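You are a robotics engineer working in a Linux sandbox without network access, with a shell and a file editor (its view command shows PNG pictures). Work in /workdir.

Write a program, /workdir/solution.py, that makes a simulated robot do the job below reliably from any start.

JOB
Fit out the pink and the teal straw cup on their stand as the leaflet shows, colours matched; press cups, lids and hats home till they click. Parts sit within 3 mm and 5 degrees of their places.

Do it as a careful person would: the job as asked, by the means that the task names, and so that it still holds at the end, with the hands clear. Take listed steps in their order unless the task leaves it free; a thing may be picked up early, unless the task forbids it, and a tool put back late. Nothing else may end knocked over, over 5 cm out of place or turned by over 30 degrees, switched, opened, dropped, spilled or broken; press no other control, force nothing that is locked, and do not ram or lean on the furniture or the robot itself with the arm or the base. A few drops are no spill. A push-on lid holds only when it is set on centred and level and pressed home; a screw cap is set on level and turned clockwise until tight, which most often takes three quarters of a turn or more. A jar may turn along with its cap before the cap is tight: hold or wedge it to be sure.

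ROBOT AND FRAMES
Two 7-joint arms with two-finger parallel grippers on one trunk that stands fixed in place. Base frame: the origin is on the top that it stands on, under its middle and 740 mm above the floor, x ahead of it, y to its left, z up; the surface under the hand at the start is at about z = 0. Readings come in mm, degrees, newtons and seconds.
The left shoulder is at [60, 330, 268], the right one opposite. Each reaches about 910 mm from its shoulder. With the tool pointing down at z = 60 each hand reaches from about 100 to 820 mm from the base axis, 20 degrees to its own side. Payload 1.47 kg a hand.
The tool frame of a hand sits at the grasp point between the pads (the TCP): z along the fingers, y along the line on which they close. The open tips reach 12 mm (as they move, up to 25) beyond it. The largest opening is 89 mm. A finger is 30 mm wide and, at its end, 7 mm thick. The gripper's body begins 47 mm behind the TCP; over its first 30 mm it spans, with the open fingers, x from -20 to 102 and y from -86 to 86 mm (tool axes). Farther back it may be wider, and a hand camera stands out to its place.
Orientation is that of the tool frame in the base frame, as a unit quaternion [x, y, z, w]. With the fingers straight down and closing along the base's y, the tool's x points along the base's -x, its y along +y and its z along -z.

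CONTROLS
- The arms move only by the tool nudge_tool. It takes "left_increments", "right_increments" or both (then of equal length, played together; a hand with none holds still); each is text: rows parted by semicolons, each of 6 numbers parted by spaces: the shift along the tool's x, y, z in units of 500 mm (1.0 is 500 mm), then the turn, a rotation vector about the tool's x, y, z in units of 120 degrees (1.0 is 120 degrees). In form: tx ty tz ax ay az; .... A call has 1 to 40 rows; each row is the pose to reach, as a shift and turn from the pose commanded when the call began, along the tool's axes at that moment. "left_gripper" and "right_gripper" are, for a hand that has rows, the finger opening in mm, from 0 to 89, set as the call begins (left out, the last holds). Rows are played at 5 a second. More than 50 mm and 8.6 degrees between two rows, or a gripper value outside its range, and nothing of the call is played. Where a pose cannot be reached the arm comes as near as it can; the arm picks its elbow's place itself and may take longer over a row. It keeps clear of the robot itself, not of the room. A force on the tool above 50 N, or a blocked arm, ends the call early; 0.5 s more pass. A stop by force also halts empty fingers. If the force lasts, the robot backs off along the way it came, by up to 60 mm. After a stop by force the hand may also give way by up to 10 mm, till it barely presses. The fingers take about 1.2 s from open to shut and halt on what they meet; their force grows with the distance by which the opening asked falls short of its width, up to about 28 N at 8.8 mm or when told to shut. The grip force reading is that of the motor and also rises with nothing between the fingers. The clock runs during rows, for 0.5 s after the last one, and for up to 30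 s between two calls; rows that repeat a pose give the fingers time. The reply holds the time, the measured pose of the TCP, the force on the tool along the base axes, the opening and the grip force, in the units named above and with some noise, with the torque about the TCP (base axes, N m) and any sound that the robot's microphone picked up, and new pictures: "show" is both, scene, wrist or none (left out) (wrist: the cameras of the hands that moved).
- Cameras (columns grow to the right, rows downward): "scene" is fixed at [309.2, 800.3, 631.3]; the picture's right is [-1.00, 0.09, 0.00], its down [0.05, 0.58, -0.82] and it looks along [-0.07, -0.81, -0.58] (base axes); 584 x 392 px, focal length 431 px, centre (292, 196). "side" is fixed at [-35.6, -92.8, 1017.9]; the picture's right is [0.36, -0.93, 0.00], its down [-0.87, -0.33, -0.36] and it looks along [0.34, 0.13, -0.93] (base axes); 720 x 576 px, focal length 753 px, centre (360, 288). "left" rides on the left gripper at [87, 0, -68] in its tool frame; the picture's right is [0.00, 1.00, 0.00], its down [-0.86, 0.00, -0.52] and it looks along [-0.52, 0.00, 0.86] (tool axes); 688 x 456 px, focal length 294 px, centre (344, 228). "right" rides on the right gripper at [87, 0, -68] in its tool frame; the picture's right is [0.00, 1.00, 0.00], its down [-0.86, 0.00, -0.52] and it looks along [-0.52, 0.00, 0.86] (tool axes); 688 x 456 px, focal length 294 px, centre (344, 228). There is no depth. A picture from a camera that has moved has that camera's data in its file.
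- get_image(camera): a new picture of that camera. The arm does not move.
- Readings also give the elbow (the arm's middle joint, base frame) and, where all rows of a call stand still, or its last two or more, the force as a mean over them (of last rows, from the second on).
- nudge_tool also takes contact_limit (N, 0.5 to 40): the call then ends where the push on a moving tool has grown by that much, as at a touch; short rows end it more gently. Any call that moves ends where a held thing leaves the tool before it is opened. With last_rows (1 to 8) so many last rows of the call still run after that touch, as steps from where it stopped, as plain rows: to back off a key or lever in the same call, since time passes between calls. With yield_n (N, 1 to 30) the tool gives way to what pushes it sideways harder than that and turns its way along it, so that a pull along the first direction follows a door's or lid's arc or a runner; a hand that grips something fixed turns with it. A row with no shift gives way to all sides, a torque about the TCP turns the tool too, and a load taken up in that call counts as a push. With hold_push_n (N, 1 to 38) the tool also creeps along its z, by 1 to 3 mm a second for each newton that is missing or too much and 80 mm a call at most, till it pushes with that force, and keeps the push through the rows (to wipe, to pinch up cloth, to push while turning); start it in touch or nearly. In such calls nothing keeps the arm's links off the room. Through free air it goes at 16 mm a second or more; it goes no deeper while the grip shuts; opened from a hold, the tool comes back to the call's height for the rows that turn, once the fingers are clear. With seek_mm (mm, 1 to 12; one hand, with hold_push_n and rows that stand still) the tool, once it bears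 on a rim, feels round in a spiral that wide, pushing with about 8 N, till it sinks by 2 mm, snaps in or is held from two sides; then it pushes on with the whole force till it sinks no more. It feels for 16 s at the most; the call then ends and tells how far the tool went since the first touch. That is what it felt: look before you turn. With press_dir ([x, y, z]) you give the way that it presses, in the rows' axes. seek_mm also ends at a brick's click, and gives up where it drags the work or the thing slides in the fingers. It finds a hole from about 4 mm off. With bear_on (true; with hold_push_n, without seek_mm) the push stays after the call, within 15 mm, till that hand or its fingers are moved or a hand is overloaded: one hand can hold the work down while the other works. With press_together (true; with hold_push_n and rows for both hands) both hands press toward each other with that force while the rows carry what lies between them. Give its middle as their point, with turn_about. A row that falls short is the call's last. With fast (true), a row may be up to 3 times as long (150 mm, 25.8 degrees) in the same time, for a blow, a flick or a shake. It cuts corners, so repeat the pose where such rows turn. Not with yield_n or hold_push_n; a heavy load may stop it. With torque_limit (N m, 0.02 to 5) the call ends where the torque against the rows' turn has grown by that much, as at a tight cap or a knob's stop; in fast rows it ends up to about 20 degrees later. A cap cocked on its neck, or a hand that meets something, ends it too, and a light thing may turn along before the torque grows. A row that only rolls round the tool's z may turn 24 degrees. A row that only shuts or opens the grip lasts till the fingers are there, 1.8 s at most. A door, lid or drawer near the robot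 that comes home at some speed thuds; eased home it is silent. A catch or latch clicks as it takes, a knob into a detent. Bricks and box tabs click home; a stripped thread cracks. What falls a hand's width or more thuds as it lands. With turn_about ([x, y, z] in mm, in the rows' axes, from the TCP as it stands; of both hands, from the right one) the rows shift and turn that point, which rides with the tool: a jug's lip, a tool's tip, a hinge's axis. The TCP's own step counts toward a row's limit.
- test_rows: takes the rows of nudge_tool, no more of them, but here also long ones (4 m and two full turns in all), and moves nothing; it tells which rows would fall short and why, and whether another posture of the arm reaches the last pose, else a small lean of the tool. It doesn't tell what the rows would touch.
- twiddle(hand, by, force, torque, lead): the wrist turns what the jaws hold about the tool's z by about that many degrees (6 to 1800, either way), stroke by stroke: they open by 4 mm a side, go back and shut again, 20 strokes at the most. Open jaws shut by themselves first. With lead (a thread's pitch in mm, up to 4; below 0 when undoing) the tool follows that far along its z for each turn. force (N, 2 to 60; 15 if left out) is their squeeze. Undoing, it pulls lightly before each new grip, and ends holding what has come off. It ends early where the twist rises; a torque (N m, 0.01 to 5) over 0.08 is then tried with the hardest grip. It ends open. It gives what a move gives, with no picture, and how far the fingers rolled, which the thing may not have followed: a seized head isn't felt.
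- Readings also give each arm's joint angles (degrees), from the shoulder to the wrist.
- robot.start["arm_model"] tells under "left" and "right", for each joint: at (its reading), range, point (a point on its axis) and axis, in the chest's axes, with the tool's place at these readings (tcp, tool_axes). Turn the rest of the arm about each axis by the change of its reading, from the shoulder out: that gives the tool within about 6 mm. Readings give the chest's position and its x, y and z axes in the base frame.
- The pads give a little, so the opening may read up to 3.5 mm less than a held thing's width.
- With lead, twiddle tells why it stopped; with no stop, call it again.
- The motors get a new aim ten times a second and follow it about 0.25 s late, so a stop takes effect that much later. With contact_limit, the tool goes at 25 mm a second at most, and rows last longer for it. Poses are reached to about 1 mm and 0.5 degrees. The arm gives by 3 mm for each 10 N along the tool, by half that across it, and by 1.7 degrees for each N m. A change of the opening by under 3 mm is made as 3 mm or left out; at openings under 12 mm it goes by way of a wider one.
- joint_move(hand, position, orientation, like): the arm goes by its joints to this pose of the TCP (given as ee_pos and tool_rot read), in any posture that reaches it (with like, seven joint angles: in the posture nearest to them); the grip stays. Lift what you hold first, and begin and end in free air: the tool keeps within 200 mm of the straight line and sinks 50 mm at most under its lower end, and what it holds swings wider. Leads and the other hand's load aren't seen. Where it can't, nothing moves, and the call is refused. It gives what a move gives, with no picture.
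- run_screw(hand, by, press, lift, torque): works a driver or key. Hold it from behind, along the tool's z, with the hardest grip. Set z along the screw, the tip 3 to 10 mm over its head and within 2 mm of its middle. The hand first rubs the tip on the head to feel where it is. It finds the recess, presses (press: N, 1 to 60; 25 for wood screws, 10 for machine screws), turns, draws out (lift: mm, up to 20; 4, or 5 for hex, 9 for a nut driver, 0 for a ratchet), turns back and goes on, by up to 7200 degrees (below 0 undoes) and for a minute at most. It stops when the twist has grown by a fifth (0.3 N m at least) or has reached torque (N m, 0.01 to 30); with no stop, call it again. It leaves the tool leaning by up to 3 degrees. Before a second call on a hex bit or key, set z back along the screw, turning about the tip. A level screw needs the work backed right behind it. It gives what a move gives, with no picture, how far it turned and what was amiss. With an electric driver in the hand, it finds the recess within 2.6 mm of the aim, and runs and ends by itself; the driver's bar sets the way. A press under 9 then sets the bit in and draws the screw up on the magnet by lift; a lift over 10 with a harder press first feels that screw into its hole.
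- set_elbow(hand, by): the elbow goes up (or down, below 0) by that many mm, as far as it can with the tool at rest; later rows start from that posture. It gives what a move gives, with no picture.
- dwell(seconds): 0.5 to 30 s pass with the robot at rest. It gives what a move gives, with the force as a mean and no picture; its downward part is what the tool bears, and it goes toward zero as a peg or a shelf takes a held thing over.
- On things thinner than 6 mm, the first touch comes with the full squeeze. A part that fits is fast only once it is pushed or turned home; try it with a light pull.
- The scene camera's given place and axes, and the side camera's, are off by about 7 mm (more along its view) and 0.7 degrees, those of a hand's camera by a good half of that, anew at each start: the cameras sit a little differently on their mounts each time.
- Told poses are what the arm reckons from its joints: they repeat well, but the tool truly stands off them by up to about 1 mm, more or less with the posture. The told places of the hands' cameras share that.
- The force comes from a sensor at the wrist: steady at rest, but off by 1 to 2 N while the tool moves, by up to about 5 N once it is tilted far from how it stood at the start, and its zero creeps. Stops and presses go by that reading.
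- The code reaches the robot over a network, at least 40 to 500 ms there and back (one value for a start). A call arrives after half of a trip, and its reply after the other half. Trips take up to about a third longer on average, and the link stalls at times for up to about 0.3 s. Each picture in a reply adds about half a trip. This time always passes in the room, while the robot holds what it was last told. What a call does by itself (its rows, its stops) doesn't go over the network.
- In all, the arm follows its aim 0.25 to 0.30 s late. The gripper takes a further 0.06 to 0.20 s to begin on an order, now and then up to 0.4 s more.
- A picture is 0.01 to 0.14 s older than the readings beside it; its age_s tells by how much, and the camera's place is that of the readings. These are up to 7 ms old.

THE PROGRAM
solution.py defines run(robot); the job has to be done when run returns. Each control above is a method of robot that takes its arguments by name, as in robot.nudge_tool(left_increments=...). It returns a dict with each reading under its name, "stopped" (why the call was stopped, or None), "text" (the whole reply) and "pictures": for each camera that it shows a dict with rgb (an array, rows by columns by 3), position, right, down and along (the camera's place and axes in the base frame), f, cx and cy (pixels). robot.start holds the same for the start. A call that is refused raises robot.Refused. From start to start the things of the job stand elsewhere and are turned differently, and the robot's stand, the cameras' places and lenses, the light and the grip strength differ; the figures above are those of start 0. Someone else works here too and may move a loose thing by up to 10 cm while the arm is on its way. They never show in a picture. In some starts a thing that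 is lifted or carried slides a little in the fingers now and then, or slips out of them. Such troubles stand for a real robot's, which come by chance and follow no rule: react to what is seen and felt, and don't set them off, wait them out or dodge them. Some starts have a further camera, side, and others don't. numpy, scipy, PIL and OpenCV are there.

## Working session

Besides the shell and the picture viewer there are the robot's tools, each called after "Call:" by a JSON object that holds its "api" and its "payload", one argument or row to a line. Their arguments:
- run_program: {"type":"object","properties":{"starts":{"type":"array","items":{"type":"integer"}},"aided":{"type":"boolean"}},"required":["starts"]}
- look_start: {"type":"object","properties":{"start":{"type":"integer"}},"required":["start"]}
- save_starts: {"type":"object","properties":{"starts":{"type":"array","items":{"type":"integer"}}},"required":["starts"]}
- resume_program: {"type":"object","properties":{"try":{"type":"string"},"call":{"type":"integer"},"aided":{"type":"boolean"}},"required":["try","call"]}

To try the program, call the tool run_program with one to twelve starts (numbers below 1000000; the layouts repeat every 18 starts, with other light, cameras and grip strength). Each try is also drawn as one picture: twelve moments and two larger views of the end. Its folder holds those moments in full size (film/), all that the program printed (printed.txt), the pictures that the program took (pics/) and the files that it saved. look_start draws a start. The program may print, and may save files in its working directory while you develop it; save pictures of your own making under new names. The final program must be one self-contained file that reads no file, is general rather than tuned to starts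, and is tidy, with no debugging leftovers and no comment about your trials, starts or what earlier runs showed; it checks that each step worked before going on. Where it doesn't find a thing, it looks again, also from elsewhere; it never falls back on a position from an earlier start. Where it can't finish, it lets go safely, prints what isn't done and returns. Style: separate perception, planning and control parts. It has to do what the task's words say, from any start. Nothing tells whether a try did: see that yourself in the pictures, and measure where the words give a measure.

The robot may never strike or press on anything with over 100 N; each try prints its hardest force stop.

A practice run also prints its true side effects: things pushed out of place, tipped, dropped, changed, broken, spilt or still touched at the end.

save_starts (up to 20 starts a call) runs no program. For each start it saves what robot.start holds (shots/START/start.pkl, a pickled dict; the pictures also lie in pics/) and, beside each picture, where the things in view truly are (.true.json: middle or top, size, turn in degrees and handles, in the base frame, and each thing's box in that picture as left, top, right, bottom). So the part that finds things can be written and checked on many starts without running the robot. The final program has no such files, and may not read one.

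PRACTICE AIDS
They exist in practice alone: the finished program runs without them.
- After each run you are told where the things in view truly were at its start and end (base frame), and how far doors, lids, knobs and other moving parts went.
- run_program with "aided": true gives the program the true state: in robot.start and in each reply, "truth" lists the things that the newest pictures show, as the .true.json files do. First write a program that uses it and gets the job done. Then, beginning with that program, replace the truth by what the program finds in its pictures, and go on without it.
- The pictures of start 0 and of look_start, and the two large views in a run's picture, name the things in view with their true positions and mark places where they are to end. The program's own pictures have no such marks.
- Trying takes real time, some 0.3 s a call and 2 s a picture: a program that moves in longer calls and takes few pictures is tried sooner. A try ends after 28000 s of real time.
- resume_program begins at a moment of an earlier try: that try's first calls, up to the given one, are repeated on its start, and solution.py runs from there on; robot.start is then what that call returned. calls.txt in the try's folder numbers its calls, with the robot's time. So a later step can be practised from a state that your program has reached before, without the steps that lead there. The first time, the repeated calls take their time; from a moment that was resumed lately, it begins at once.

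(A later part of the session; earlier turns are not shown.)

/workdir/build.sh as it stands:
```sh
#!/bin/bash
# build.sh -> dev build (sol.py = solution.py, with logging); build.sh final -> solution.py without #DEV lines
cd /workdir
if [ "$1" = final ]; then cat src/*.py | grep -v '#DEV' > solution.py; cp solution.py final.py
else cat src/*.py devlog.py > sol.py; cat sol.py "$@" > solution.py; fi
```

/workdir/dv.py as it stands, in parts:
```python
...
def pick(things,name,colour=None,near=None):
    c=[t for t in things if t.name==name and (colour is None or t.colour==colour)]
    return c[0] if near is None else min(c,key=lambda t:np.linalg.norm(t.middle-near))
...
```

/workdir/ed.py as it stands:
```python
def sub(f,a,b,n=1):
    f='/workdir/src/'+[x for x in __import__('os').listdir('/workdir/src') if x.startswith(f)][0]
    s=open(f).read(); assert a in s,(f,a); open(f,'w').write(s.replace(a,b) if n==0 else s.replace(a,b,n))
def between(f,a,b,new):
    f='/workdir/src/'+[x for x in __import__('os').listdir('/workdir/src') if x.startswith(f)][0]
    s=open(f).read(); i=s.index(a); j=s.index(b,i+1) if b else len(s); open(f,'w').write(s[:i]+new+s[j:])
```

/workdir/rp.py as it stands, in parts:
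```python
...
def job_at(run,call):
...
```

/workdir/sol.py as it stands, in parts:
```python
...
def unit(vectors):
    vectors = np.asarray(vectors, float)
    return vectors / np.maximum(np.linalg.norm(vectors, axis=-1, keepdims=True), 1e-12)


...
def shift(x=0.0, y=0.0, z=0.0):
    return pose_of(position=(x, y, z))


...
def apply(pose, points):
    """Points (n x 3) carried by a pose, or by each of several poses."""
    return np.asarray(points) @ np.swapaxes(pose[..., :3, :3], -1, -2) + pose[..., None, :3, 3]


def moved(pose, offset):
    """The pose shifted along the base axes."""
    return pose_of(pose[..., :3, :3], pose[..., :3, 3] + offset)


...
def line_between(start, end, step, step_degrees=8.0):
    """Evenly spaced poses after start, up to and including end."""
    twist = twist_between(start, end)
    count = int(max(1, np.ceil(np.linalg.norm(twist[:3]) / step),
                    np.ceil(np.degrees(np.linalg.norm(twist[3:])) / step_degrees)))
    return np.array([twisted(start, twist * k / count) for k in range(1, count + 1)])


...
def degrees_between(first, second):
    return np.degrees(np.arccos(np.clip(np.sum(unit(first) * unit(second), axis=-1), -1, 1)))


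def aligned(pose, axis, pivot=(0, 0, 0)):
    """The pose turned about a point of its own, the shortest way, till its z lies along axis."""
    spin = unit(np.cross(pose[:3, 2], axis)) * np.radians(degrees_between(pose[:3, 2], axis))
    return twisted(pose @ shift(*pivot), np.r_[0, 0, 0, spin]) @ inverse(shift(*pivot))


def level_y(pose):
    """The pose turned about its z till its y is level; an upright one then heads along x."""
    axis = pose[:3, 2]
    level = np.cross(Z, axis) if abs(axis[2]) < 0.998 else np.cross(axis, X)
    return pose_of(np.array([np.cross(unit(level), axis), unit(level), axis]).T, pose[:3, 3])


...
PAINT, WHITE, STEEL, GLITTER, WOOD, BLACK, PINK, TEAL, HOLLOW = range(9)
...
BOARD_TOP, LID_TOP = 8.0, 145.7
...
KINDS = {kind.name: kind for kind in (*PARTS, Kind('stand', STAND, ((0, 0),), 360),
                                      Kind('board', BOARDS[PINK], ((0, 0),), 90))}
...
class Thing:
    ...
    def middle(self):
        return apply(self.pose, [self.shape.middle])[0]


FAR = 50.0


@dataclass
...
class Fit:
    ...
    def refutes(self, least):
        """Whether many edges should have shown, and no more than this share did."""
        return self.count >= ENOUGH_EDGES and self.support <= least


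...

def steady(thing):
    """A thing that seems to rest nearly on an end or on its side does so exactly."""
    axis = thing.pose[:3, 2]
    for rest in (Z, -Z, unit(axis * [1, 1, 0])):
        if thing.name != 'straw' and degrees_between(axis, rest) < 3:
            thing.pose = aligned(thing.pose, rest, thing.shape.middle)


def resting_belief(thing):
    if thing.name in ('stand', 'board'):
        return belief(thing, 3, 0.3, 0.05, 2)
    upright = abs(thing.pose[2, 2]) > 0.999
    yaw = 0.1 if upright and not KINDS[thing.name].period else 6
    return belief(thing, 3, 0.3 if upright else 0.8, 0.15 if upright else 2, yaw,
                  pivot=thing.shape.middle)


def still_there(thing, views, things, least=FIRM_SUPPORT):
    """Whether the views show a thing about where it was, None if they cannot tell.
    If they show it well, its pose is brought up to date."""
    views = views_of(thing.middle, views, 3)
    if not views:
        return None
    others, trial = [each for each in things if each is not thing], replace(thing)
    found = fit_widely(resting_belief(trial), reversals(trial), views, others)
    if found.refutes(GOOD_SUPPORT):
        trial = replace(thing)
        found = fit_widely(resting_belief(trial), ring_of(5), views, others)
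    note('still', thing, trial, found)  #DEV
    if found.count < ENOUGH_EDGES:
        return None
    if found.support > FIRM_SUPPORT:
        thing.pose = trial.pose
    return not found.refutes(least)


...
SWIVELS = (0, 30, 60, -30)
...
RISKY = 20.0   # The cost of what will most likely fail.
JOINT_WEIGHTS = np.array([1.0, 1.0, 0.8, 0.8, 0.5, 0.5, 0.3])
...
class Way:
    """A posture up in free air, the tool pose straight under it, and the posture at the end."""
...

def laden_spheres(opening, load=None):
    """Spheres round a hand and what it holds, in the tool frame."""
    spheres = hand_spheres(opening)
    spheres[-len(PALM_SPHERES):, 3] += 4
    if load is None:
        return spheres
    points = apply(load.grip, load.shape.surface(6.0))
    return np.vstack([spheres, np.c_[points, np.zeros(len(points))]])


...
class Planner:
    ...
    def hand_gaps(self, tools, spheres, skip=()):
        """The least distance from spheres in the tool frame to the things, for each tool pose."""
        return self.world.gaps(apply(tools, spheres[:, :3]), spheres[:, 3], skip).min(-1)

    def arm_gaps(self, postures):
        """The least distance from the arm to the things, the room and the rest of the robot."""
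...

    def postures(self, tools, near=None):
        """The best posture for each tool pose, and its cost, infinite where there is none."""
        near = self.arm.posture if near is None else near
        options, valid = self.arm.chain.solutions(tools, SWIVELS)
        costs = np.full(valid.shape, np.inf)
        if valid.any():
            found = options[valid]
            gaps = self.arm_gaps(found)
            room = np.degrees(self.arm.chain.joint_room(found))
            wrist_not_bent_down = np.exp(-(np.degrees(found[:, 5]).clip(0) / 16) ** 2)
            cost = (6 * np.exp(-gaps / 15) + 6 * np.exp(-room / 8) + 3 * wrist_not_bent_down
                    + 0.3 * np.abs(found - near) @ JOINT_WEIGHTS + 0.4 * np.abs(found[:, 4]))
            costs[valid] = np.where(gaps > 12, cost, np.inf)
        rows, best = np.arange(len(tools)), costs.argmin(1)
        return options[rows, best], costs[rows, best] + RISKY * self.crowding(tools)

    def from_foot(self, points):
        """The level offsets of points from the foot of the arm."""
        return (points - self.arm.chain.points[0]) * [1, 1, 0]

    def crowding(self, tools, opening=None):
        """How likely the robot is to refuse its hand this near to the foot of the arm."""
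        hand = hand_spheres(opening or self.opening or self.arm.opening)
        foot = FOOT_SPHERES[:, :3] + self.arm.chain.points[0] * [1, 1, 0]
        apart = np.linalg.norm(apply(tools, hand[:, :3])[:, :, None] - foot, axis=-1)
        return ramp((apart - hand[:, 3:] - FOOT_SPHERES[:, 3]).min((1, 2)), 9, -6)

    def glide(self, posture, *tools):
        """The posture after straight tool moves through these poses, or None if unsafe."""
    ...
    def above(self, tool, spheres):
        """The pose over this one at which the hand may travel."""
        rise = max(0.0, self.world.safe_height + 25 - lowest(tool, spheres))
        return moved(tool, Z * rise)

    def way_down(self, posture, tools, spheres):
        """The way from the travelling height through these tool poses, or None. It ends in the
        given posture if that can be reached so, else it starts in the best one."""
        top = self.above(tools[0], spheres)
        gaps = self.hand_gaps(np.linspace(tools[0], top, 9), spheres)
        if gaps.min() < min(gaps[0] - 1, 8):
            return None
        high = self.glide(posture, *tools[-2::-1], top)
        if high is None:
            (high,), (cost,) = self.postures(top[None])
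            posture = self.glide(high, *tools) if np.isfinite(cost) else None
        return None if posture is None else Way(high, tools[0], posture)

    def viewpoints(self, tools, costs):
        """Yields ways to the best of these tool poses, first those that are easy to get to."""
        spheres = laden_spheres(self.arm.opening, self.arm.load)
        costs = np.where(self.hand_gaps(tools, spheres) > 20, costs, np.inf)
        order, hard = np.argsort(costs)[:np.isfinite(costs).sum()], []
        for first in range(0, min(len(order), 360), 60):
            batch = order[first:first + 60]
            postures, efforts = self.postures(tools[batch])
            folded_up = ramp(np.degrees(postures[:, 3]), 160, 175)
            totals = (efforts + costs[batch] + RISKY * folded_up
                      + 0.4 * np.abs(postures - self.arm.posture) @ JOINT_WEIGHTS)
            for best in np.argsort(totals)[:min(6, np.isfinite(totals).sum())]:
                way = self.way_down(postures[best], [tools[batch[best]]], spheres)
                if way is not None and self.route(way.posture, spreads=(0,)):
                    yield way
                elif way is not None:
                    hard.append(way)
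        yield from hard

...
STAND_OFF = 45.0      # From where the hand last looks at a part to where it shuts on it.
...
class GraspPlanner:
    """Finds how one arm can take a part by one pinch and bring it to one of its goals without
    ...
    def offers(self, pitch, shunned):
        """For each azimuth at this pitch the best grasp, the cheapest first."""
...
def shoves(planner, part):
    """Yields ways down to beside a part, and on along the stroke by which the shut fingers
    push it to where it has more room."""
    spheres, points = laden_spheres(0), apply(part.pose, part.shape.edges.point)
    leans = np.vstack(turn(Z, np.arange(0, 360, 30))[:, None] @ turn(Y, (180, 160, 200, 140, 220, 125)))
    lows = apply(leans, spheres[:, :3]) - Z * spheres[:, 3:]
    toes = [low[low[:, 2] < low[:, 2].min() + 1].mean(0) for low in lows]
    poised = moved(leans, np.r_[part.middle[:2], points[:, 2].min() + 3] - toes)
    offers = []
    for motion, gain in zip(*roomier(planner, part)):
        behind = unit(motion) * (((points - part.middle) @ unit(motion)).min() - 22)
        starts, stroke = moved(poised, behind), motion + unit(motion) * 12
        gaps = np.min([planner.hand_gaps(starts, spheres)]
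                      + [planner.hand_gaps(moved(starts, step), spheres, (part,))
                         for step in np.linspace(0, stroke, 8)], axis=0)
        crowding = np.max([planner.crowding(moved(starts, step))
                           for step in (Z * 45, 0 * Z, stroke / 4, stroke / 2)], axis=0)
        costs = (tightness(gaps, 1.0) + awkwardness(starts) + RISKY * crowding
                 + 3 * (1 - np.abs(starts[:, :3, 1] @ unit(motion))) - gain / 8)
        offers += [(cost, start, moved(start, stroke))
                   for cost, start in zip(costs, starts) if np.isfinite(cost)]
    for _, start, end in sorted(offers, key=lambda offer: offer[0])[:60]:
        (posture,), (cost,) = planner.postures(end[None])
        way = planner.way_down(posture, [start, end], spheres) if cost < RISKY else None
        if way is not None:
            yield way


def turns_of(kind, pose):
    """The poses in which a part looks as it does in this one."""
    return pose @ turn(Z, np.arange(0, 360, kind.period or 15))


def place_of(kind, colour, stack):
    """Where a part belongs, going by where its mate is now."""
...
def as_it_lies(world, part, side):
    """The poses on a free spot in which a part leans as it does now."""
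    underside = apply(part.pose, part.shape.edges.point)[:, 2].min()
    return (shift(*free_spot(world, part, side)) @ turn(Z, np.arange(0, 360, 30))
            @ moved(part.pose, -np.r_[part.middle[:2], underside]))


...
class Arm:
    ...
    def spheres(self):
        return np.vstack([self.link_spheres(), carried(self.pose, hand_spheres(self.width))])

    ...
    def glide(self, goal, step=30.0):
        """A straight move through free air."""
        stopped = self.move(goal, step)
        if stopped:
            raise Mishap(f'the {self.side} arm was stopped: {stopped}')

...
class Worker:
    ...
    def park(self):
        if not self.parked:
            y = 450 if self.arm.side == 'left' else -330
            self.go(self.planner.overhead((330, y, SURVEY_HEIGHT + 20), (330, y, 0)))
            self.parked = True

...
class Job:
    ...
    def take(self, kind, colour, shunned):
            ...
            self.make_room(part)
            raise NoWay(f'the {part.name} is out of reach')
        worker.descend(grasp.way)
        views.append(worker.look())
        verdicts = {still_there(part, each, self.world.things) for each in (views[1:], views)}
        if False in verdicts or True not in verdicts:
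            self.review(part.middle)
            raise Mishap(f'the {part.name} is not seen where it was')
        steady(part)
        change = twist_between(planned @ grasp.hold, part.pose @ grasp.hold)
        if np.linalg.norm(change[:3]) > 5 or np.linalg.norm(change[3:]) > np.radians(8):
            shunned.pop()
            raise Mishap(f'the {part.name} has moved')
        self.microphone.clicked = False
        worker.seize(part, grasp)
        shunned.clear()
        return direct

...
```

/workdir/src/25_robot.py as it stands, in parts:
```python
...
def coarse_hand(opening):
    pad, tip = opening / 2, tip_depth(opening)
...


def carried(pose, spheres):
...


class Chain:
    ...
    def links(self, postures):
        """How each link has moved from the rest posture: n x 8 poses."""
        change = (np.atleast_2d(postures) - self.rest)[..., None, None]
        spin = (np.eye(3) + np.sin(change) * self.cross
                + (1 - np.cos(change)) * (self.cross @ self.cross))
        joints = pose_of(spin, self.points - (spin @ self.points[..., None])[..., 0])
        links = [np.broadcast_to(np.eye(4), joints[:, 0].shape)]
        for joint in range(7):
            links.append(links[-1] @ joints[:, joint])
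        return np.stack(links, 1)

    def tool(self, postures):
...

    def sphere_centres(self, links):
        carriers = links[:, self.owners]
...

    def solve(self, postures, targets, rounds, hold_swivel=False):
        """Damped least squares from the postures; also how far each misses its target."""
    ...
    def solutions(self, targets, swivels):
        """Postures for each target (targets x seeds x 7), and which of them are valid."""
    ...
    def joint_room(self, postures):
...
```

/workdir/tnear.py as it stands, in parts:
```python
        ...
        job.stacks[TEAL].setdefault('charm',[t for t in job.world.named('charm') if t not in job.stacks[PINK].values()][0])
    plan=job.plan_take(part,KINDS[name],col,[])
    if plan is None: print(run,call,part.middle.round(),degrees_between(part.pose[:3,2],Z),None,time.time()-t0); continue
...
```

```bash
cd /workdir && cat > tn5.py <<'EOF'
from rp import *
import sys
M.note=lambda *a:0
job=job_at('023_start133',671); part=pick(job.world.things,'hat',TEAL); kind=KINDS['hat']; col=TEAL
part.pose=level_y(part.pose)
part.pose=moved(part.pose,np.array([144,406,part.middle[2]])-part.middle)
w=job.left; job.right.park()
places=turns_of(kind,place_of(kind,col,job.stacks[col]))
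pinch=kind.pinches[0]
gp=GraspPlanner(w.planner,part,pinch,places,kind.entry); P=gp.planner; ch=w.arm.chain
for pitch in (-45,):
  for g in gp.offers(pitch,[]):
    T=part.pose@g.hold; q=g.posture; sp=laden_spheres(g.opening)
    S=T@shift(z=-STAND_OFF); top=P.above(S,sp)
    print('hand gaps',P.hand_gaps(np.linspace(S,top,9),sp).round(1))
    for A,B in ((T,S),(S,top)):
        for t in line_between(A,B,25.):
            r,m=ch.solve(q[None],t[None],6); q=r[0]
            print(t[:3,3].round(),m.round(2),np.degrees(q).round(),P.arm_gaps(q[None]).round(1), P.crowding(t[None]).round(2))
    links=ch.links(q[None]); c=ch.sphere_centres(links)[0]; hand=carried(ch.tool(q)[0],coarse_hand(g.opening))
    d=np.linalg.norm(c[:,None]-hand[:,:3],axis=-1)-ch.spheres[:,3:]-hand[:,3]
    d[ch.owners>4]=99; i,j=np.unravel_index(d.argmin(),d.shape); print(i,ch.owners[i],c[i].round(),ch.spheres[i,3],j,hand[j].round(),d.min())
EOF
python3 tn5.py; grep -A22 -E '^#67[1-9] ' runs/023_start133/replies.txt | cut -c1-220 | head -40
```

```text
hand gaps [22.9 38.8 50.  50.  50.  50.  50.  50.  50. ]
[136. 430.  41.] [0.] [-47.  18. -31. 151.  22.  78. 160.] [35.] [0.09]
[133. 450.  52.] [0.] [-48.  18. -32. 147.  21.  82. 161.] [50.] [0.]
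[133. 450.  73.] [0.] [-47.  13. -34. 148.  18.  85. 164.] [50.] [0.]
[133. 450.  94.] [0.] [-47.   8. -35. 148.  16.  88. 166.] [50.] [0.]
[133. 450. 115.] [0.] [-47.   3. -35. 148.  14.  91. 169.] [49.8] [0.]
[133. 450. 136.] [0.] [-47.  -1. -36. 147.  13.  94. 172.] [50.] [0.]
[133. 450. 158.] [0.] [-47.  -5. -36. 147.  12.  98. 175.] [50.] [0.]
[133. 450. 179.] [0.] [-47.  -9. -36. 146.  11. 102. 178.] [49.8] [0.]
2 0 [ 60. 330. 168.] 52.0 0 [118. 440. 169.  21.] 51.6296656733158
#671 joint_move {'hand': 'right'} 1337.6 [357.8, -302.0, 296.6] [0.3, -0.2, 0.2] [0.02, 0.01, -0.06] 28.5 0.0 [-16.3, -14.6, 29.9, 119.1, -9.5, 99.9, 146.9]  []
#672 nudge_tool {'left_increments': '2 rows to [0.0, 0.0, 0.0, 0.0, 0.0, 0.0]', 'left_gripper': 31.0} 1369.8 [375.9, 142.7, 290.1] [-0.8, -0.1, -2.0] [-0.13, 0.02, 0.05] 31.2 0.1  ["left joints allow a turn about the too
#673 joint_move {'hand': 'left'} 1371.9 [504.2, 516.7, 288.2] [-0.7, -0.1, 0.3] [-0.02, -0.12, -0.03] 31.2 0.0 [-52.6, -11.7, 34.1, 122.7, -12.5, 53.5, 28.6]  []
#674 joint_move {'hand': 'left'} 1373.9 [523.9, 676.9, 339.9] [0.5, 0.0, 1.8] [-0.21, 0.18, 0.02] 31.2 0.2 [-55.5, -7.3, 14.7, 128.1, -63.2, 7.1, 15.6]  []
#675 joint_move {'hand': 'left'} 1376.0 [413.2, 596.9, 236.2] [0.9, 1.4, 0.7] [-0.16, 0.16, -0.16] 31.2 0.1 [-62.9, -2.4, -0.5, 133.3, -114.9, -39.7, 3.0]  []
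#676 joint_move {'hand': 'left'} 1377.5 [277.7, 514.5, 199.3] [0.8, 1.7, -0.7] [-0.23, 0.06, -0.18] 31.2 0.0 [-67.3, -0.3, -7.5, 136.4, -140.4, -62.5, -3.6]  []
#677 joint_move {'hand': 'left'} 1378.9 [127.5, 439.2, 231.8] [0.9, 1.8, -2.1] [-0.42, 0.05, -0.16] 31.2 0.0 [-71.3, 2.2, -14.1, 138.6, -166.5, -85.8, -9.0]  []
#678 joint_move {'hand': 'left'} 1380.2 [127.3, 438.5, 182.1] [1.0, 1.5, -2.2] [-0.39, 0.05, -0.16] 31.2 0.0 [-57.3, 10.8, -30.2, 140.5, -164.4, -78.4, -16.5]  []
#679 dwell {'seconds': 0.5} 1381.5 [127.4, 438.7, 182.3] [0.9, 1.4, -2.1] [-0.38, 0.05, -0.15] 31.2 0.0  []
#680 get_image {'camera': 'left'}  
#681 nudge_tool {'left_increments': '4 rows to [-81.7, 29.3, 79.1, 0.0, 0.0, 0.0]'} 1383.4 [126.7, 438.7, 64.5] [1.1, 1.5, -2.5] [-0.43, 0.06, -0.19] 31.2 0.0  ["left joints allow a turn about the tool's z of: [170.0, -2
#682 dwell {'seconds': 0.5} 1384.6 [126.8, 439.0, 64.7] [1.3, 1.3, -2.6] [-0.44, 0.06, -0.18] 31.2 0.0  []
#683 get_image {'camera': 'left'}  
#684 nudge_tool {'left_increments': '1 rows to [-1.2, -2.4, 6.0, -0.1, 0.3, 0.3]'} 1386.0 [130.6, 435.0, 60.6] [0.9, 1.5, -2.1] [-0.39, 0.05, -0.15] 31.2 0.1  ["left joints allow a turn about the tool's z of: [170.0, -25
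#685 nudge_tool {'left_increments': '9 rows to [0.0, 0.0, 40.0, 0.0, 0.0, -0.0]', 'contact_limit': 5.0} 1388.5 [136.3, 408.6, 36.1] [1.3, 1.4, -2.3] [-0.41, 0.08, -0.2] 31.2 0.1  ["left hand out of reach, approached as f
#686 nudge_tool {'left_increments': '5 rows to [-0.6, -0.4, -41.6, -0.2, -0.0, 0.1]'} 1390.3 [130.2, 439.5, 63.2] [0.7, 1.3, -2.3] [-0.38, 0.02, -0.12] 31.2 0.0  ["left joints allow a turn about the tool's z of: [170.0, 
#687 nudge_tool {'left_increments': '4 rows to [82.7, -29.8, -79.3, 0.0, 0.0, 0.0]'} 1418.3 [129.8, 439.0, 181.9] [1.4, 1.0, -2.2] [-0.35, 0.09, -0.19] 31.2 0.2  ["left joints allow a turn about the tool's z of: [160.0, 
#688 joint_move {'hand': 'left'} 1419.4 [130.1, 439.1, 181.7] [0.9, 1.3, -2.1] [-0.39, 0.04, -0.14] 31.2 0.2 [-49.9, 11.8, -37.5, 140.4, -163.2, -78.7, -17.9]  []
#689 dwell {'seconds': 0.5} 1420.7 [130.0, 439.2, 181.6] [1.0, 1.1, -2.1] [-0.36, 0.06, -0.14] 31.2 0.1  []
#690 get_image {'camera': 'left'}  
#691 nudge_tool {'left_increments': '4 rows to [-82.6, 29.5, 79.3, -0.0, -0.0, -0.0]'} 1422.6 [130.0, 438.4, 63.4] [0.9, 1.3, -1.7] [-0.34, 0.04, -0.15] 31.2 0.0  ["left joints allow a turn about the tool's z of: [170.0,
#692 dwell {'seconds': 0.5} 1423.8 [130.0, 438.5, 63.9] [0.7, 1.3, -1.9] [-0.34, 0.02, -0.12] 31.2 0.1  []
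#693 get_image {'camera': 'left'}  
#694 nudge_tool {'left_increments': '1 rows to [-0.5, -0.3, 5.3, -0.3, 0.0, -0.0]'} 1425.2 [130.7, 435.3, 60.2] [0.8, 1.4, -2.1] [-0.38, 0.04, -0.13] 31.2 0.1  ["left joints allow a turn about the tool's z of: [170.0, -2
#695 nudge_tool {'left_increments': '9 rows to [0.0, 0.0, 40.0, -0.0, 0.0, 0.0]', 'contact_limit': 5.0} 1427.7 [137.2, 407.9, 34.5] [1.1, 1.6, -2.2] [-0.42, 0.06, -0.16] 31.2 0.0  ["left joints allow a turn about the too
#696 dwell {'seconds': 0.5} 1428.9 [137.1, 408.1, 34.6] [1.0, 1.6, -2.2] [-0.41, 0.06, -0.15] 31.2 0.1  []
#697 nudge_tool {'left_increments': '2 rows to [0.0, 0.0, 0.0, 0.0, 0.0, 0.0]', 'left_gripper': 9.0} 1430.7 [137.1, 408.0, 34.7] [1.1, 1.3, -1.4] [-0.38, 0.06, -0.16] 18.0 23.7  ["left joints allow a turn about the tool'
#698 dwell {'seconds': 0.5} 1431.9 [137.1, 408.1, 34.7] [1.2, 1.3, -1.4] [-0.39, 0.06, -0.17] 18.0 23.4  []
#699 nudge_tool {'left_increments': '10 rows to [34.9, -12.3, -33.6, -0.0, 0.0, -0.0]', 'contact_limit': 14} 1434.7 [136.9, 408.1, 84.8] [1.0, 1.3, -2.7] [-0.42, 0.04, -0.15] 18.0 23.6  ["left joints allow a turn about t
#700 nudge_tool {'left_increments': '4 rows to [71.8, -25.2, -69.1, 0.0, 0.0, 0.0]'} 1436.5 [136.4, 408.1, 187.7] [1.2, 1.5, -2.2] [-0.39, 0.07, -0.19] 18.0 23.9  ["left joints allow a turn about the tool's z of: [0.0, -
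#701 dwell {'seconds': 0.5} 1437.8 [136.4, 408.2, 187.3] [1.1, 1.4, -2.4] [-0.39, 0.05, -0.17] 18.0 24.0  []
```

```bash
cd /workdir && cp -r src src_v8 && python3 - <<'EOF'
from ed import *
between('47','def steady(thing):','def resting_belief','''def steady(thing):
    """A thing that seems to rest nearly on an end or on its side does so exactly, and none
    sinks into the table or a board."""
    axis = thing.pose[:3, 2]
    for rest in (Z, -Z, unit(axis * [1, 1, 0])):
        if thing.name != 'straw' and degrees_between(axis, rest) < 3:
            thing.pose = aligned(thing.pose, rest, thing.shape.middle)
    for level in (0, BOARD_TOP):
        if 0 < level - thing.underside < 2.5:
            thing.pose = moved(thing.pose, Z * (level - thing.underside))


''')
sub('47','''        thing.pose = trial.pose
    return not found.refutes(least)''','''        thing.pose = trial.pose
        steady(thing)
    return not found.refutes(least)''')
sub('30','''        return apply(self.pose, [self.shape.middle])[0]
''','''        return apply(self.pose, [self.shape.middle])[0]

    @property
    def underside(self):
        return apply(self.pose, self.shape.edges.point)[:, 2].min()
''')
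sub('55','''    underside = apply(part.pose, part.shape.edges.point)[:, 2].min()
''','')
sub('55','-np.r_[part.middle[:2], underside]','-np.r_[part.middle[:2], part.underside]')
sub('55','np.r_[part.middle[:2], points[:, 2].min() + 3] - toes','np.r_[part.middle[:2], part.underside + 3] - toes')
sub('80','''        steady(part)
        change =''','''        change =''')
between('50','    def postures(self, tools, near=None):','    def from_foot','''    def posture_options(self, tools):
        """Postures for each tool pose, and their costs, infinite for those that will not do."""
        options, valid = self.arm.chain.solutions(tools, SWIVELS)
        costs = np.full(valid.shape, np.inf)
        if valid.any():
            found = options[valid]
            gaps = self.arm_gaps(found)
            room = np.degrees(self.arm.chain.joint_room(found))
            wrist_not_bent_down = np.exp(-(np.degrees(found[:, 5]).clip(0) / 16) ** 2)
            cost = (6 * np.exp(-gaps / 15) + 6 * np.exp(-room / 8) + 3 * wrist_not_bent_down
                    + 0.3 * np.abs(found - self.arm.posture) @ JOINT_WEIGHTS
                    + 0.4 * np.abs(found[:, 4]))
            costs[valid] = np.where(gaps > 12, cost, np.inf)
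        return options, costs

    def postures(self, tools):
        """The best posture for each tool pose, and its cost, infinite where there is none."""
        options, costs = self.posture_options(tools)
        rows, best = np.arange(len(tools)), costs.argmin(1)
        return options[rows, best], costs[rows, best] + RISKY * self.crowding(tools)

''')
between('50','    def way_down(self, posture, tools, spheres):','    def viewpoints','''    def way_down(self, posture, tools, spheres):
        """The way from the travelling height through these tool poses, or None. It ends in the
        given posture if that can be reached so, else it starts in the best one that will do."""
        top = self.above(tools[0], spheres)
        gaps = self.hand_gaps(np.linspace(tools[0], top, 9), spheres)
        if gaps.min() < min(gaps[0] - 1, 8):
            return None
        high = self.glide(posture, *tools[-2::-1], top)
        if high is not None:
            return Way(high, tools[0], posture)
        (options,), (costs,) = self.posture_options(top[None])
        for high in options[cheapest(costs.round(1), 6, distinct=True)]:
            posture = self.glide(high, *tools)
            if posture is not None:
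                return Way(high, tools[0], posture)
        return None

''')
EOF
grep -n "near=\|postures(.*near\|argsort" src/*.py
```

```text
src/45_search.py:269:    poses = poses[np.argsort(-brighter_within(poses, foot, X))[:60]]
src/50_planning.py:153:        order, hard = np.argsort(costs)[:np.isfinite(costs).sum()], []
src/50_planning.py:160:            for best in np.argsort(totals)[:min(6, np.isfinite(totals).sum())]:
src/55_grasps.py:173:        for goal in np.argsort(costs[:, 0])[:min(6, np.isfinite(costs).sum())]:
src/80_job.py:55:    def tour(self, near=None):
src/80_job.py:128:    def review(self, near=None):
```

```bash
cd /workdir && python3 - <<'EOF'
from ed import *
sub('50','''        for high in options[cheapest(costs.round(1), 6, distinct=True)]:
''','''        distinct = np.unique(costs.round(2), return_index=True)[1]
        for high in options[distinct[cheapest(costs[distinct], 6)]]:
''')
sub('50','''def laden_spheres(opening, load=None):''','''def cheapest(costs, most):
    """The indices of the least of the finite costs, in their order."""
    return np.argsort(costs)[:min(most, np.isfinite(costs).sum())]


def laden_spheres(opening, load=None):''')
sub('50','''        order, hard = np.argsort(costs)[:np.isfinite(costs).sum()], []
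        for first in range(0, min(len(order), 360), 60):''','''        order, hard = cheapest(costs, 360), []
        for first in range(0, len(order), 60):''')
sub('50','np.argsort(totals)[:min(6, np.isfinite(totals).sum())]','cheapest(totals, 6)')
sub('55','np.argsort(costs[:, 0])[:min(6, np.isfinite(costs).sum())]','cheapest(costs[:, 0], 6)')
EOF
./build.sh && sed -i 's/    plan=job.plan_take(part,KINDS\[name\],col,\[\])/    steady(part); plan=job.plan_take(part,KINDS[name],col,[])/' tnear.py && (python3 tnear.py 0 > o0.txt 2>&1 & python3 tnear.py 1 > o1.txt 2>&1; wait); cat o0.txt o1.txt | cut -c1-200
```

```text
023_start128 550 [ 175. -373.    7.] 111.0 right True 13.8  lean 53.0 crowd [0. 0.] [-14.   5.  30. 162. -27.  66. 157.] 9
030_start211 725 [ 226. -329.   22.] 0.0 right True 10.7  lean 22.0 crowd [0. 0.] [  0. -18.   0. 170.   0.  49.   0.] 7
030_start211 849 [138. 381.   8.] 109.0 left False 45.1 mk lean 30.0 crowd [1.   0.54] [ 10. -31. -46. 177. -31.  62.  13.] 159
023_start133 671 [141. 407.   8.] 105.0 left True 32.9  lean 62.0 crowd [0.57 0.  ] [ -62.   51.  -22.  132. -152.  -68.  -34.] 67
030_start211 743 [ 226. -329.   22.] 0.0 right True 10.9  lean 22.0 crowd [0. 0.] [ 26. -20. -30. 170. -13.  50.  10.] 7
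032_start211 78 [148. 368.   8.] 110.0 left False 43.7 mk lean 30.0 crowd [1.   0.57] [ 23. -31. -46. 177. -32.  63.  12.] 140
```

```bash
cd /workdir && cat src/40_perception.py
```

```text
# =====================================================================================
# Perception: pictures, and the fitting of models to their edges
# =====================================================================================

TINT = np.array([0.58, -1.0, 0.42], np.float32)   # Above 0 on pink, below on teal, 0 on wood.
TINT_SIGNS = {PINK: 1.0, TEAL: -1.0}
LENS_SPREADS = np.r_[3.0, 3.0, 6.0, np.full(3, np.radians(0.35))]
VIEW_SPREADS = np.r_[np.full(3, 0.4), np.full(3, np.radians(0.08))]


@dataclass(eq=False)
class Lens:
    """What is known of a hand camera: its true pose in its told frame, and its colour cast."""
    error: np.ndarray = field(default_factory=lambda: np.eye(4))
    gains: np.ndarray = None


def grey_gains(rgb):
    """Gains that make the picture's pale surfaces neutral."""
    pixels = rgb[::4, ::4].reshape(-1, 3).astype(np.float32)
    pixels = pixels[(pixels.min(1) > 70) & (pixels.max(1) < 245)]
    shares = pixels / pixels.mean(1, keepdims=True)
    cast = np.ones(3, np.float32)
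    for tolerance in (0.2, 0.12, 0.08):
        pale = np.abs(shares - cast).max(1) < tolerance
        cast = np.median(shares[pale], axis=0) if pale.any() else cast
    return 1 / cast


def screened(points, eye, spheres):
    """Which points lie behind, or nearly behind, one of the spheres."""
    offsets = spheres[:, :3] - points[:, None]
    along = np.einsum('nki,ni->nk', offsets, unit(eye - points))
    nearest = np.clip(along, 0, np.linalg.norm(eye - points, axis=1)[:, None])
    aside = np.einsum('nki,nki->nk', offsets, offsets) - nearest * (2 * along - nearest)
    return (aside < (spheres[:, 3] + 2.0) ** 2).any(1)


class View:
    """A picture from a hand camera, with the pose of that hand. screens are the spheres of
    the robot that may be in the way."""

    def __init__(self, picture, lens, tool, screens):
        self.told = tool @ CAMERA_MOUNT
        self.focal, self.centre = picture['f'], np.array([picture['cx'], picture['cy']]) - 0.5
        self.lens, self.tool, self.screens = lens, tool, screens
        if lens.gains is None:
            lens.gains = grey_gains(picture['rgb'])
        self.rgb = cv2.GaussianBlur(picture['rgb'] * lens.gains, (0, 0), 0.55)
        self.size = np.array(self.rgb.shape[1::-1])

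    @property
    def camera(self):
        return self.told @ self.lens.error

    def project(self, points):
        """Pixels and depths."""
        camera = self.camera
        local = (points - camera[:3, 3]) @ camera[:3, :3]
        depth = np.maximum(local[..., 2], 1e-3)
        return self.centre + self.focal * local[..., :2] / depth[..., None], depth

    def rays(self, pixels):
        local = np.concatenate([(pixels - self.centre) / self.focal,
                                np.ones_like(pixels[..., :1])], -1)
        return unit(local @ self.camera[:3, :3].T)

    def inside(self, pixels, margin=0.0):
        return ((pixels >= margin) & (pixels <= self.size - 1 - margin)).all(-1)

    def hidden(self, points, things):
        """Which points the robot or the things hide."""
        eye = self.camera[:3, 3]
        to_eye, lengths = unit(eye - points), np.linalg.norm(eye - points, axis=1)
        hidden = screened(points, eye, self.screens)
        for thing in things:
            back = inverse(thing.pose)
            starts, ways = apply(back, points), to_eye @ back[:3, :3].T
            ways[np.abs(ways) < 1e-9] = 1e-9
            walls = (np.array([thing.shape.low, thing.shape.high])[:, None] - starts) / ways
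            enter = np.maximum(walls.min(0).max(1), 0.8)
            leave = np.minimum(walls.max(0).min(1), lengths)
            rays = np.flatnonzero((enter < leave) & ~hidden)
            travel = enter[rays]
            while len(rays):
                gap = thing.shape.distance(starts[rays] + ways[rays] * travel[:, None])
                hidden[rays[gap < -0.25]] = True
                travel = travel + np.maximum(gap, 0) + 1.2
                going = (gap >= -0.25) & (travel < leave[rays])
                rays, travel = rays[going], travel[going]
        return hidden


@dataclass
class Contour:
    """The edge points of a thing that a view shows, and what lies on their two sides."""
    view: View
    thing: Thing
    points: np.ndarray      # In the thing's frame.
    across: np.ndarray      # In the picture, toward the inner side.
    inner: np.ndarray
    outer: np.ndarray       # -1 where the background shows.
    shade: np.ndarray       # 1 where the inner side is the brighter, -1 where the darker.


def contour_of(thing, view, things, spacing=3.0):
    edges, pose = thing.shape.edges, thing.pose
    eye = apply(inverse(pose), [view.camera[:3, 3]])[0]
    facing = np.einsum('nki,ni->nk', edges.normals, unit(eye - edges.point))
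    rises = edges.normals @ pose[2, :3]
    first = np.where((facing > 0).all(1), rises.argmax(1), facing.argmax(1))
    rows = np.arange(len(first))
    inner, outer = edges.materials[rows, first], edges.materials[rows, 1 - first]
    convex = np.sum(edges.normals[:, 0] * edges.inward[:, 1], axis=1) < 1e-6
    silhouette = (facing.max(1) > 0) & (facing.min(1) <= 0) & convex
    crease = (facing.min(1) > 0.1) & ((inner != outer) | (np.ptp(rises, axis=1) > 0.55))
    pixels, depth = view.project(apply(pose, edges.point))
    chosen = np.flatnonzero((silhouette | crease) & view.inside(pixels, 5) & (depth > 20))
    ahead = view.project(apply(pose, edges.point[chosen] + 0.1 * edges.tangent[chosen]))[0]
    ahead -= pixels[chosen]
    across = unit(ahead[:, ::-1] * [1, -1])
    toward = np.where(silhouette[chosen, None], -edges.normals[chosen].sum(1),
                      edges.inward[chosen, first[chosen]])
    beside = view.project(apply(pose, edges.point[chosen] + 0.1 * unit(toward)))[0] - pixels[chosen]
    across *= np.sign(np.sum(across * beside, axis=1))[:, None]
    drawn_out = np.linalg.norm(ahead, axis=1) * depth[chosen] / view.focal > 0.025
    chosen, across = chosen[drawn_out], across[drawn_out]
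    cells = np.c_[np.floor(pixels[chosen] / spacing), np.round(across)]
    sparse = np.unique(cells, axis=0, return_index=True)[1]
    chosen, across = chosen[sparse], across[sparse]
    seen = ~view.hidden(apply(pose, edges.point[chosen]), things)
    chosen, across = chosen[seen], across[seen]
    inner, outer = (np.where(side == PAINT, thing.colour or WHITE, side) for side in (inner, outer))
    shade = np.where(crease | (rises[rows, first] > 0.5), 1.0, -1.0)
    return Contour(view, thing, edges.point[chosen], across, inner[chosen],
                   np.where(silhouette & (outer != HOLLOW), -1, outer)[chosen], shade[chosen])


def tint_sign(materials, colour):
    signs = np.select([materials == PINK, materials == TEAL], [1.0, -1.0], 0.0)
    return np.where(materials == GLITTER, TINT_SIGNS.get(colour, 0.0), signs)[:, None]


def edge_strengths(contour, colours):
    """How well each place on the search lines looks like the edge that the model has there."""
    slopes = colours[:, 4:] - colours[:, :-4]
    slopes = (slopes[:, 1:-1] + colours[:, 4:-2] - colours[:, 2:-4]) / 1.6
    outside, inside = colours[:, :-6], colours[:, 6:]
    scale = colours.mean((1, 2))[:, None] + 25
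    tint_slope, light_slope = slopes @ TINT / scale, slopes.mean(-1) / scale
    any_slope = np.linalg.norm(slopes, axis=-1) / scale / np.sqrt(3)
    inner_sign = tint_sign(contour.inner, contour.thing.colour)
    outer_sign = tint_sign(contour.outer, contour.thing.colour)
    tinted_inside, tinted_outside = (np.clip(inner_sign * (side @ TINT) / (side.mean(-1) + 15) / 0.3,
                                             0, 1) for side in (inside, outside))
    colour_edge = np.sign(inner_sign - outer_sign) * tint_slope
    shading = contour.shade[:, None] * light_slope * tinted_inside * tinted_outside ** 2
    inner, outer = contour.inner[:, None], contour.outer[:, None]
    whiteness = (inside.min(-1) / (inside.max(-1) + 1)) ** 2
    return np.select(
        [(inner_sign != 0) & (inner == outer), (inner == GLITTER) & (outer < 0),
         (inner_sign != 0) & (outer < 0), inner_sign != outer_sign,
         (inner == WHITE) & (contour.shade[:, None] > 0), inner == WHITE, inner == BLACK,
         outer == HOLLOW, inner == HOLLOW],
        [1.2 * shading, np.maximum(colour_edge, 0) + 0.4 * any_slope,
         np.maximum(colour_edge * tinted_inside, 1.2 * shading), colour_edge,
         np.where(light_slope > 0, any_slope, 0) * whiteness, 0.6 * any_slope * whiteness,
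         -light_slope * (outer < 0) * (inside.max(-1) < 75), light_slope, 0 * light_slope],
        0.7 * any_slope)


def find_edges(contour, reach):
    """Where the picture has each edge, within reach pixels of the model's, and how clearly."""
    view = contour.view
    pixels = view.project(apply(contour.thing.pose, contour.points))[0]
    steps = np.arange(-np.ceil(2 * reach) - 4, np.ceil(2 * reach) + 5) / 2
    lines = pixels[:, None] + steps[:, None] * contour.across[:, None]
    along = contour.across[:, None, ::-1] * [1, -1]
    colours = np.mean([cv2.remap(view.rgb, (lines + side * along).astype(np.float32), None,
                                 cv2.INTER_LINEAR, borderMode=cv2.BORDER_REPLICATE)
                       for side in (-1.2, 0, 1.2)], axis=0)
    strengths = edge_strengths(contour, colours)
    before, here, after = strengths[:, :-2], strengths[:, 1:-1], strengths[:, 2:]
    steps = steps[4:-4]
    peaks = np.where((here >= before) & (here > after), np.clip(here, 0, None), 0)
    rows = np.arange(len(pixels))
    best = (np.sqrt(peaks) * np.exp(-0.7 * (steps / reach) ** 2)).argmax(1)
    before, here, after = before[rows, best], here[rows, best], after[rows, best]
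    offsets = steps[best] + 0.25 * (before - after) / np.minimum(before - 2 * here + after, -1e-6)
    clearness = np.clip((peaks[rows, best] - 0.025) / 0.12, 0, 1)
    return pixels + np.where(clearness > 0, offsets, 0)[:, None] * contour.across, clearness


@dataclass
class Belief:
    """Where a thing is expected, and how firmly: the inverse covariance of its twist."""
    thing: Thing
    pose: np.ndarray
    firmness: np.ndarray
    views: list = None      # The only views to look for it in, if not in all.
    riders: tuple = ()      # Things that are fixed to it.


def belief(thing, across=10.0, up=10.0, tilt=10.0, yaw=10.0, axes=np.eye(3), pivot=(0, 0, 0),
           spin=0.0):
    """A belief in a thing's present pose, with spreads in mm and degrees along the given axes.
    It turns about the pivot, a point of its own, and by spin about its own z besides."""
    spreads = np.r_[np.broadcast_to(across, 2), up, np.radians(np.r_[np.broadcast_to(tilt, 2), yaw])]
    modes = np.c_[np.kron(np.eye(2), axes) * spreads, np.r_[0, 0, 0, thing.pose[:3, 2] * np.radians(spin)]]
    modes[:3] += np.cross(thing.pose[:3, :3] @ pivot, modes[3:].T).T
    return Belief(thing, thing.pose, np.linalg.inv(modes @ modes.T))


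@dataclass
class Fit:
    """The share of a thing's expected edges that were found, their count and its covariance."""
    support: float
    count: int
    covariance: np.ndarray

    @property
    def merit(self):
        return self.support * self.count ** 0.3

    def refutes(self, least):
        """Whether many edges should have shown, and no more than this share did."""
        return self.count >= ENOUGH_EDGES and self.support <= least


ENOUGH_EDGES = 40
EDGE_NOISE = 0.7    # In pixels.


def edge_rates(contour, found, origin):
    """The distances from the model's edges to those found, and their rates of change
    with a twist of the thing about the origin and with a twist of the lens."""
    view, points = contour.view, apply(contour.thing.pose, contour.points)
    pixels, depth = view.project(points)
    slant = np.sum(contour.across * (pixels - view.centre), axis=1)
    local = np.c_[view.focal * contour.across, -slant] / depth[:, None]
    pull = local @ view.camera[:3, :3].T
    return (np.sum((found - pixels) * contour.across, axis=1),
            np.c_[pull, np.cross(points - origin, pull)],
            -np.c_[local, np.cross(apply(inverse(view.camera), points), local)])


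def fit(beliefs, views, others=(), reaches=(6, 4, 2.5, 1.5, 1.5), lenses=(), keep_shifts=False):
    """Moves the things, and the given lenses, till the models' edges lie on the pictures'.
    Each view may shift a little, since the arms know their poses only so well."""
    things = [each.thing for each in beliefs]
    carriers = {thing: each.thing for each in beliefs for thing in (each.thing, *each.riders)}
    mounts = {thing: inverse(carrier.pose) @ thing.pose for thing, carrier in carriers.items()}
    scene = list(dict.fromkeys([*carriers, *others]))
    copies = {view: copy(view) for each in beliefs for view in each.views or views}
    items = [*things, *lenses, *copies.values()]
    slots = {item: np.arange(6 * k, 6 * k + 6) for k, item in enumerate(items)}
    for reach in reaches:
        contours = [contour_of(thing, copies[view], scene) for each in beliefs
                    for thing in (each.thing, *each.riders) for view in each.views or views]
        matches = [(each, *find_edges(each, reach)) for each in contours if len(each.points)]
        for width in (0.8 * reach, 0.5 * reach, 0.4 * reach):
            priors = [(each.thing, each.firmness, twist_between(each.thing.pose, each.pose))
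                      for each in beliefs]
            priors += [(lens, np.diag(LENS_SPREADS ** -2), twist_between(lens.error, np.eye(4)))
                       for lens in lenses]
            priors += [(shifted, np.diag(VIEW_SPREADS ** -2),
                        twist_between(np.eye(4), inverse(shifted.told) @ view.told))
                       for view, shifted in copies.items()]
            matrix, vector, tallies = normal_equations(priors, matches, width, slots, carriers)
            step = np.linalg.solve(matrix, vector)
            poses = {thing: twisted(thing.pose, step[slots[thing]]) for thing in things}
            for thing, carrier in carriers.items():
                thing.pose = twisted(poses[carrier] @ mounts[thing], np.zeros(6))
            for lens in lenses:
                lens.error = lens.error @ twisted(np.eye(4), step[slots[lens]])
            for shifted in copies.values():
                shifted.told = shifted.told @ twisted(np.eye(4), step[slots[shifted]])
    if keep_shifts:
        for view, shifted in copies.items():
            view.told = shifted.told
    covariance = np.linalg.inv(matrix)
    return [Fit(tallies[thing][0] / max(tallies[thing][1], 1), int(tallies[thing][1]),
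                covariance[np.ix_(slots[thing], slots[thing])]) for thing in things]


def fit_widely(expected, motions, views, others, favour=1.04, possible=None):
    """Fits a thing from where it is expected and from where each motion would bring it.
    It is left at the best possible result, with some favour for the first."""
    things = (expected.thing, *expected.riders)
    starts, results = [thing.pose for thing in things], []
    for motion in (np.eye(4), *motions):
        for thing, start in zip(things, starts):
            thing.pose = motion @ start
        found = fit([replace(expected, pose=motion @ expected.pose)], views, others,
                    (6, 4, 2.5, 1.5))[0]
        if not results or possible is None or possible(expected.thing):
            results.append((found.merit * (1 if results else favour), found,
                            [thing.pose for thing in things]))
    best = max(results, key=lambda result: result[0])
    _, found, poses = best if best[1].count > ENOUGH_EDGES / 2 else results[0]
    for thing, pose in zip(things, poses):
        thing.pose = pose
    return found


def ring_of(radius, count=6):
    """Level shifts to all sides."""
    angles = np.arange(count) * 2 * np.pi / count
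    return pose_of(position=radius * np.c_[np.cos(angles), np.sin(angles), 0 * angles])


def normal_equations(priors, matches, width, slots, carriers):
    """One robust least-squares step, and for each thing its edges found and expected."""
    matrix, vector = np.zeros((6 * len(slots),) * 2), np.zeros(6 * len(slots))
    for item, firmness, pull in priors:
        matrix[np.ix_(slots[item], slots[item])] += firmness
        vector[slots[item]] += firmness @ pull
    tallies = {thing: np.zeros(2) for thing in carriers.values()}
    for contour, found, clearness in matches:
        thing = carriers[contour.thing]
        misses, rates, view_rates = edge_rates(contour, found, thing.pose[:3, 3])
        index = np.concatenate([slots[item] for item in (thing, contour.view, contour.view.lens)
                                if item in slots])
        rates = np.hstack([rates, view_rates, view_rates])[:, :len(index)]
        weights = clearness / (1 + (misses / width) ** 2) ** 2 / EDGE_NOISE ** 2
        matrix[np.ix_(index, index)] += rates.T @ (rates * weights[:, None])
        vector[index] += rates.T @ (misses * weights)
        tallies[thing] += clearness @ np.exp(-(misses / 1.1) ** 2), len(misses)
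    return matrix, vector, tallies
```

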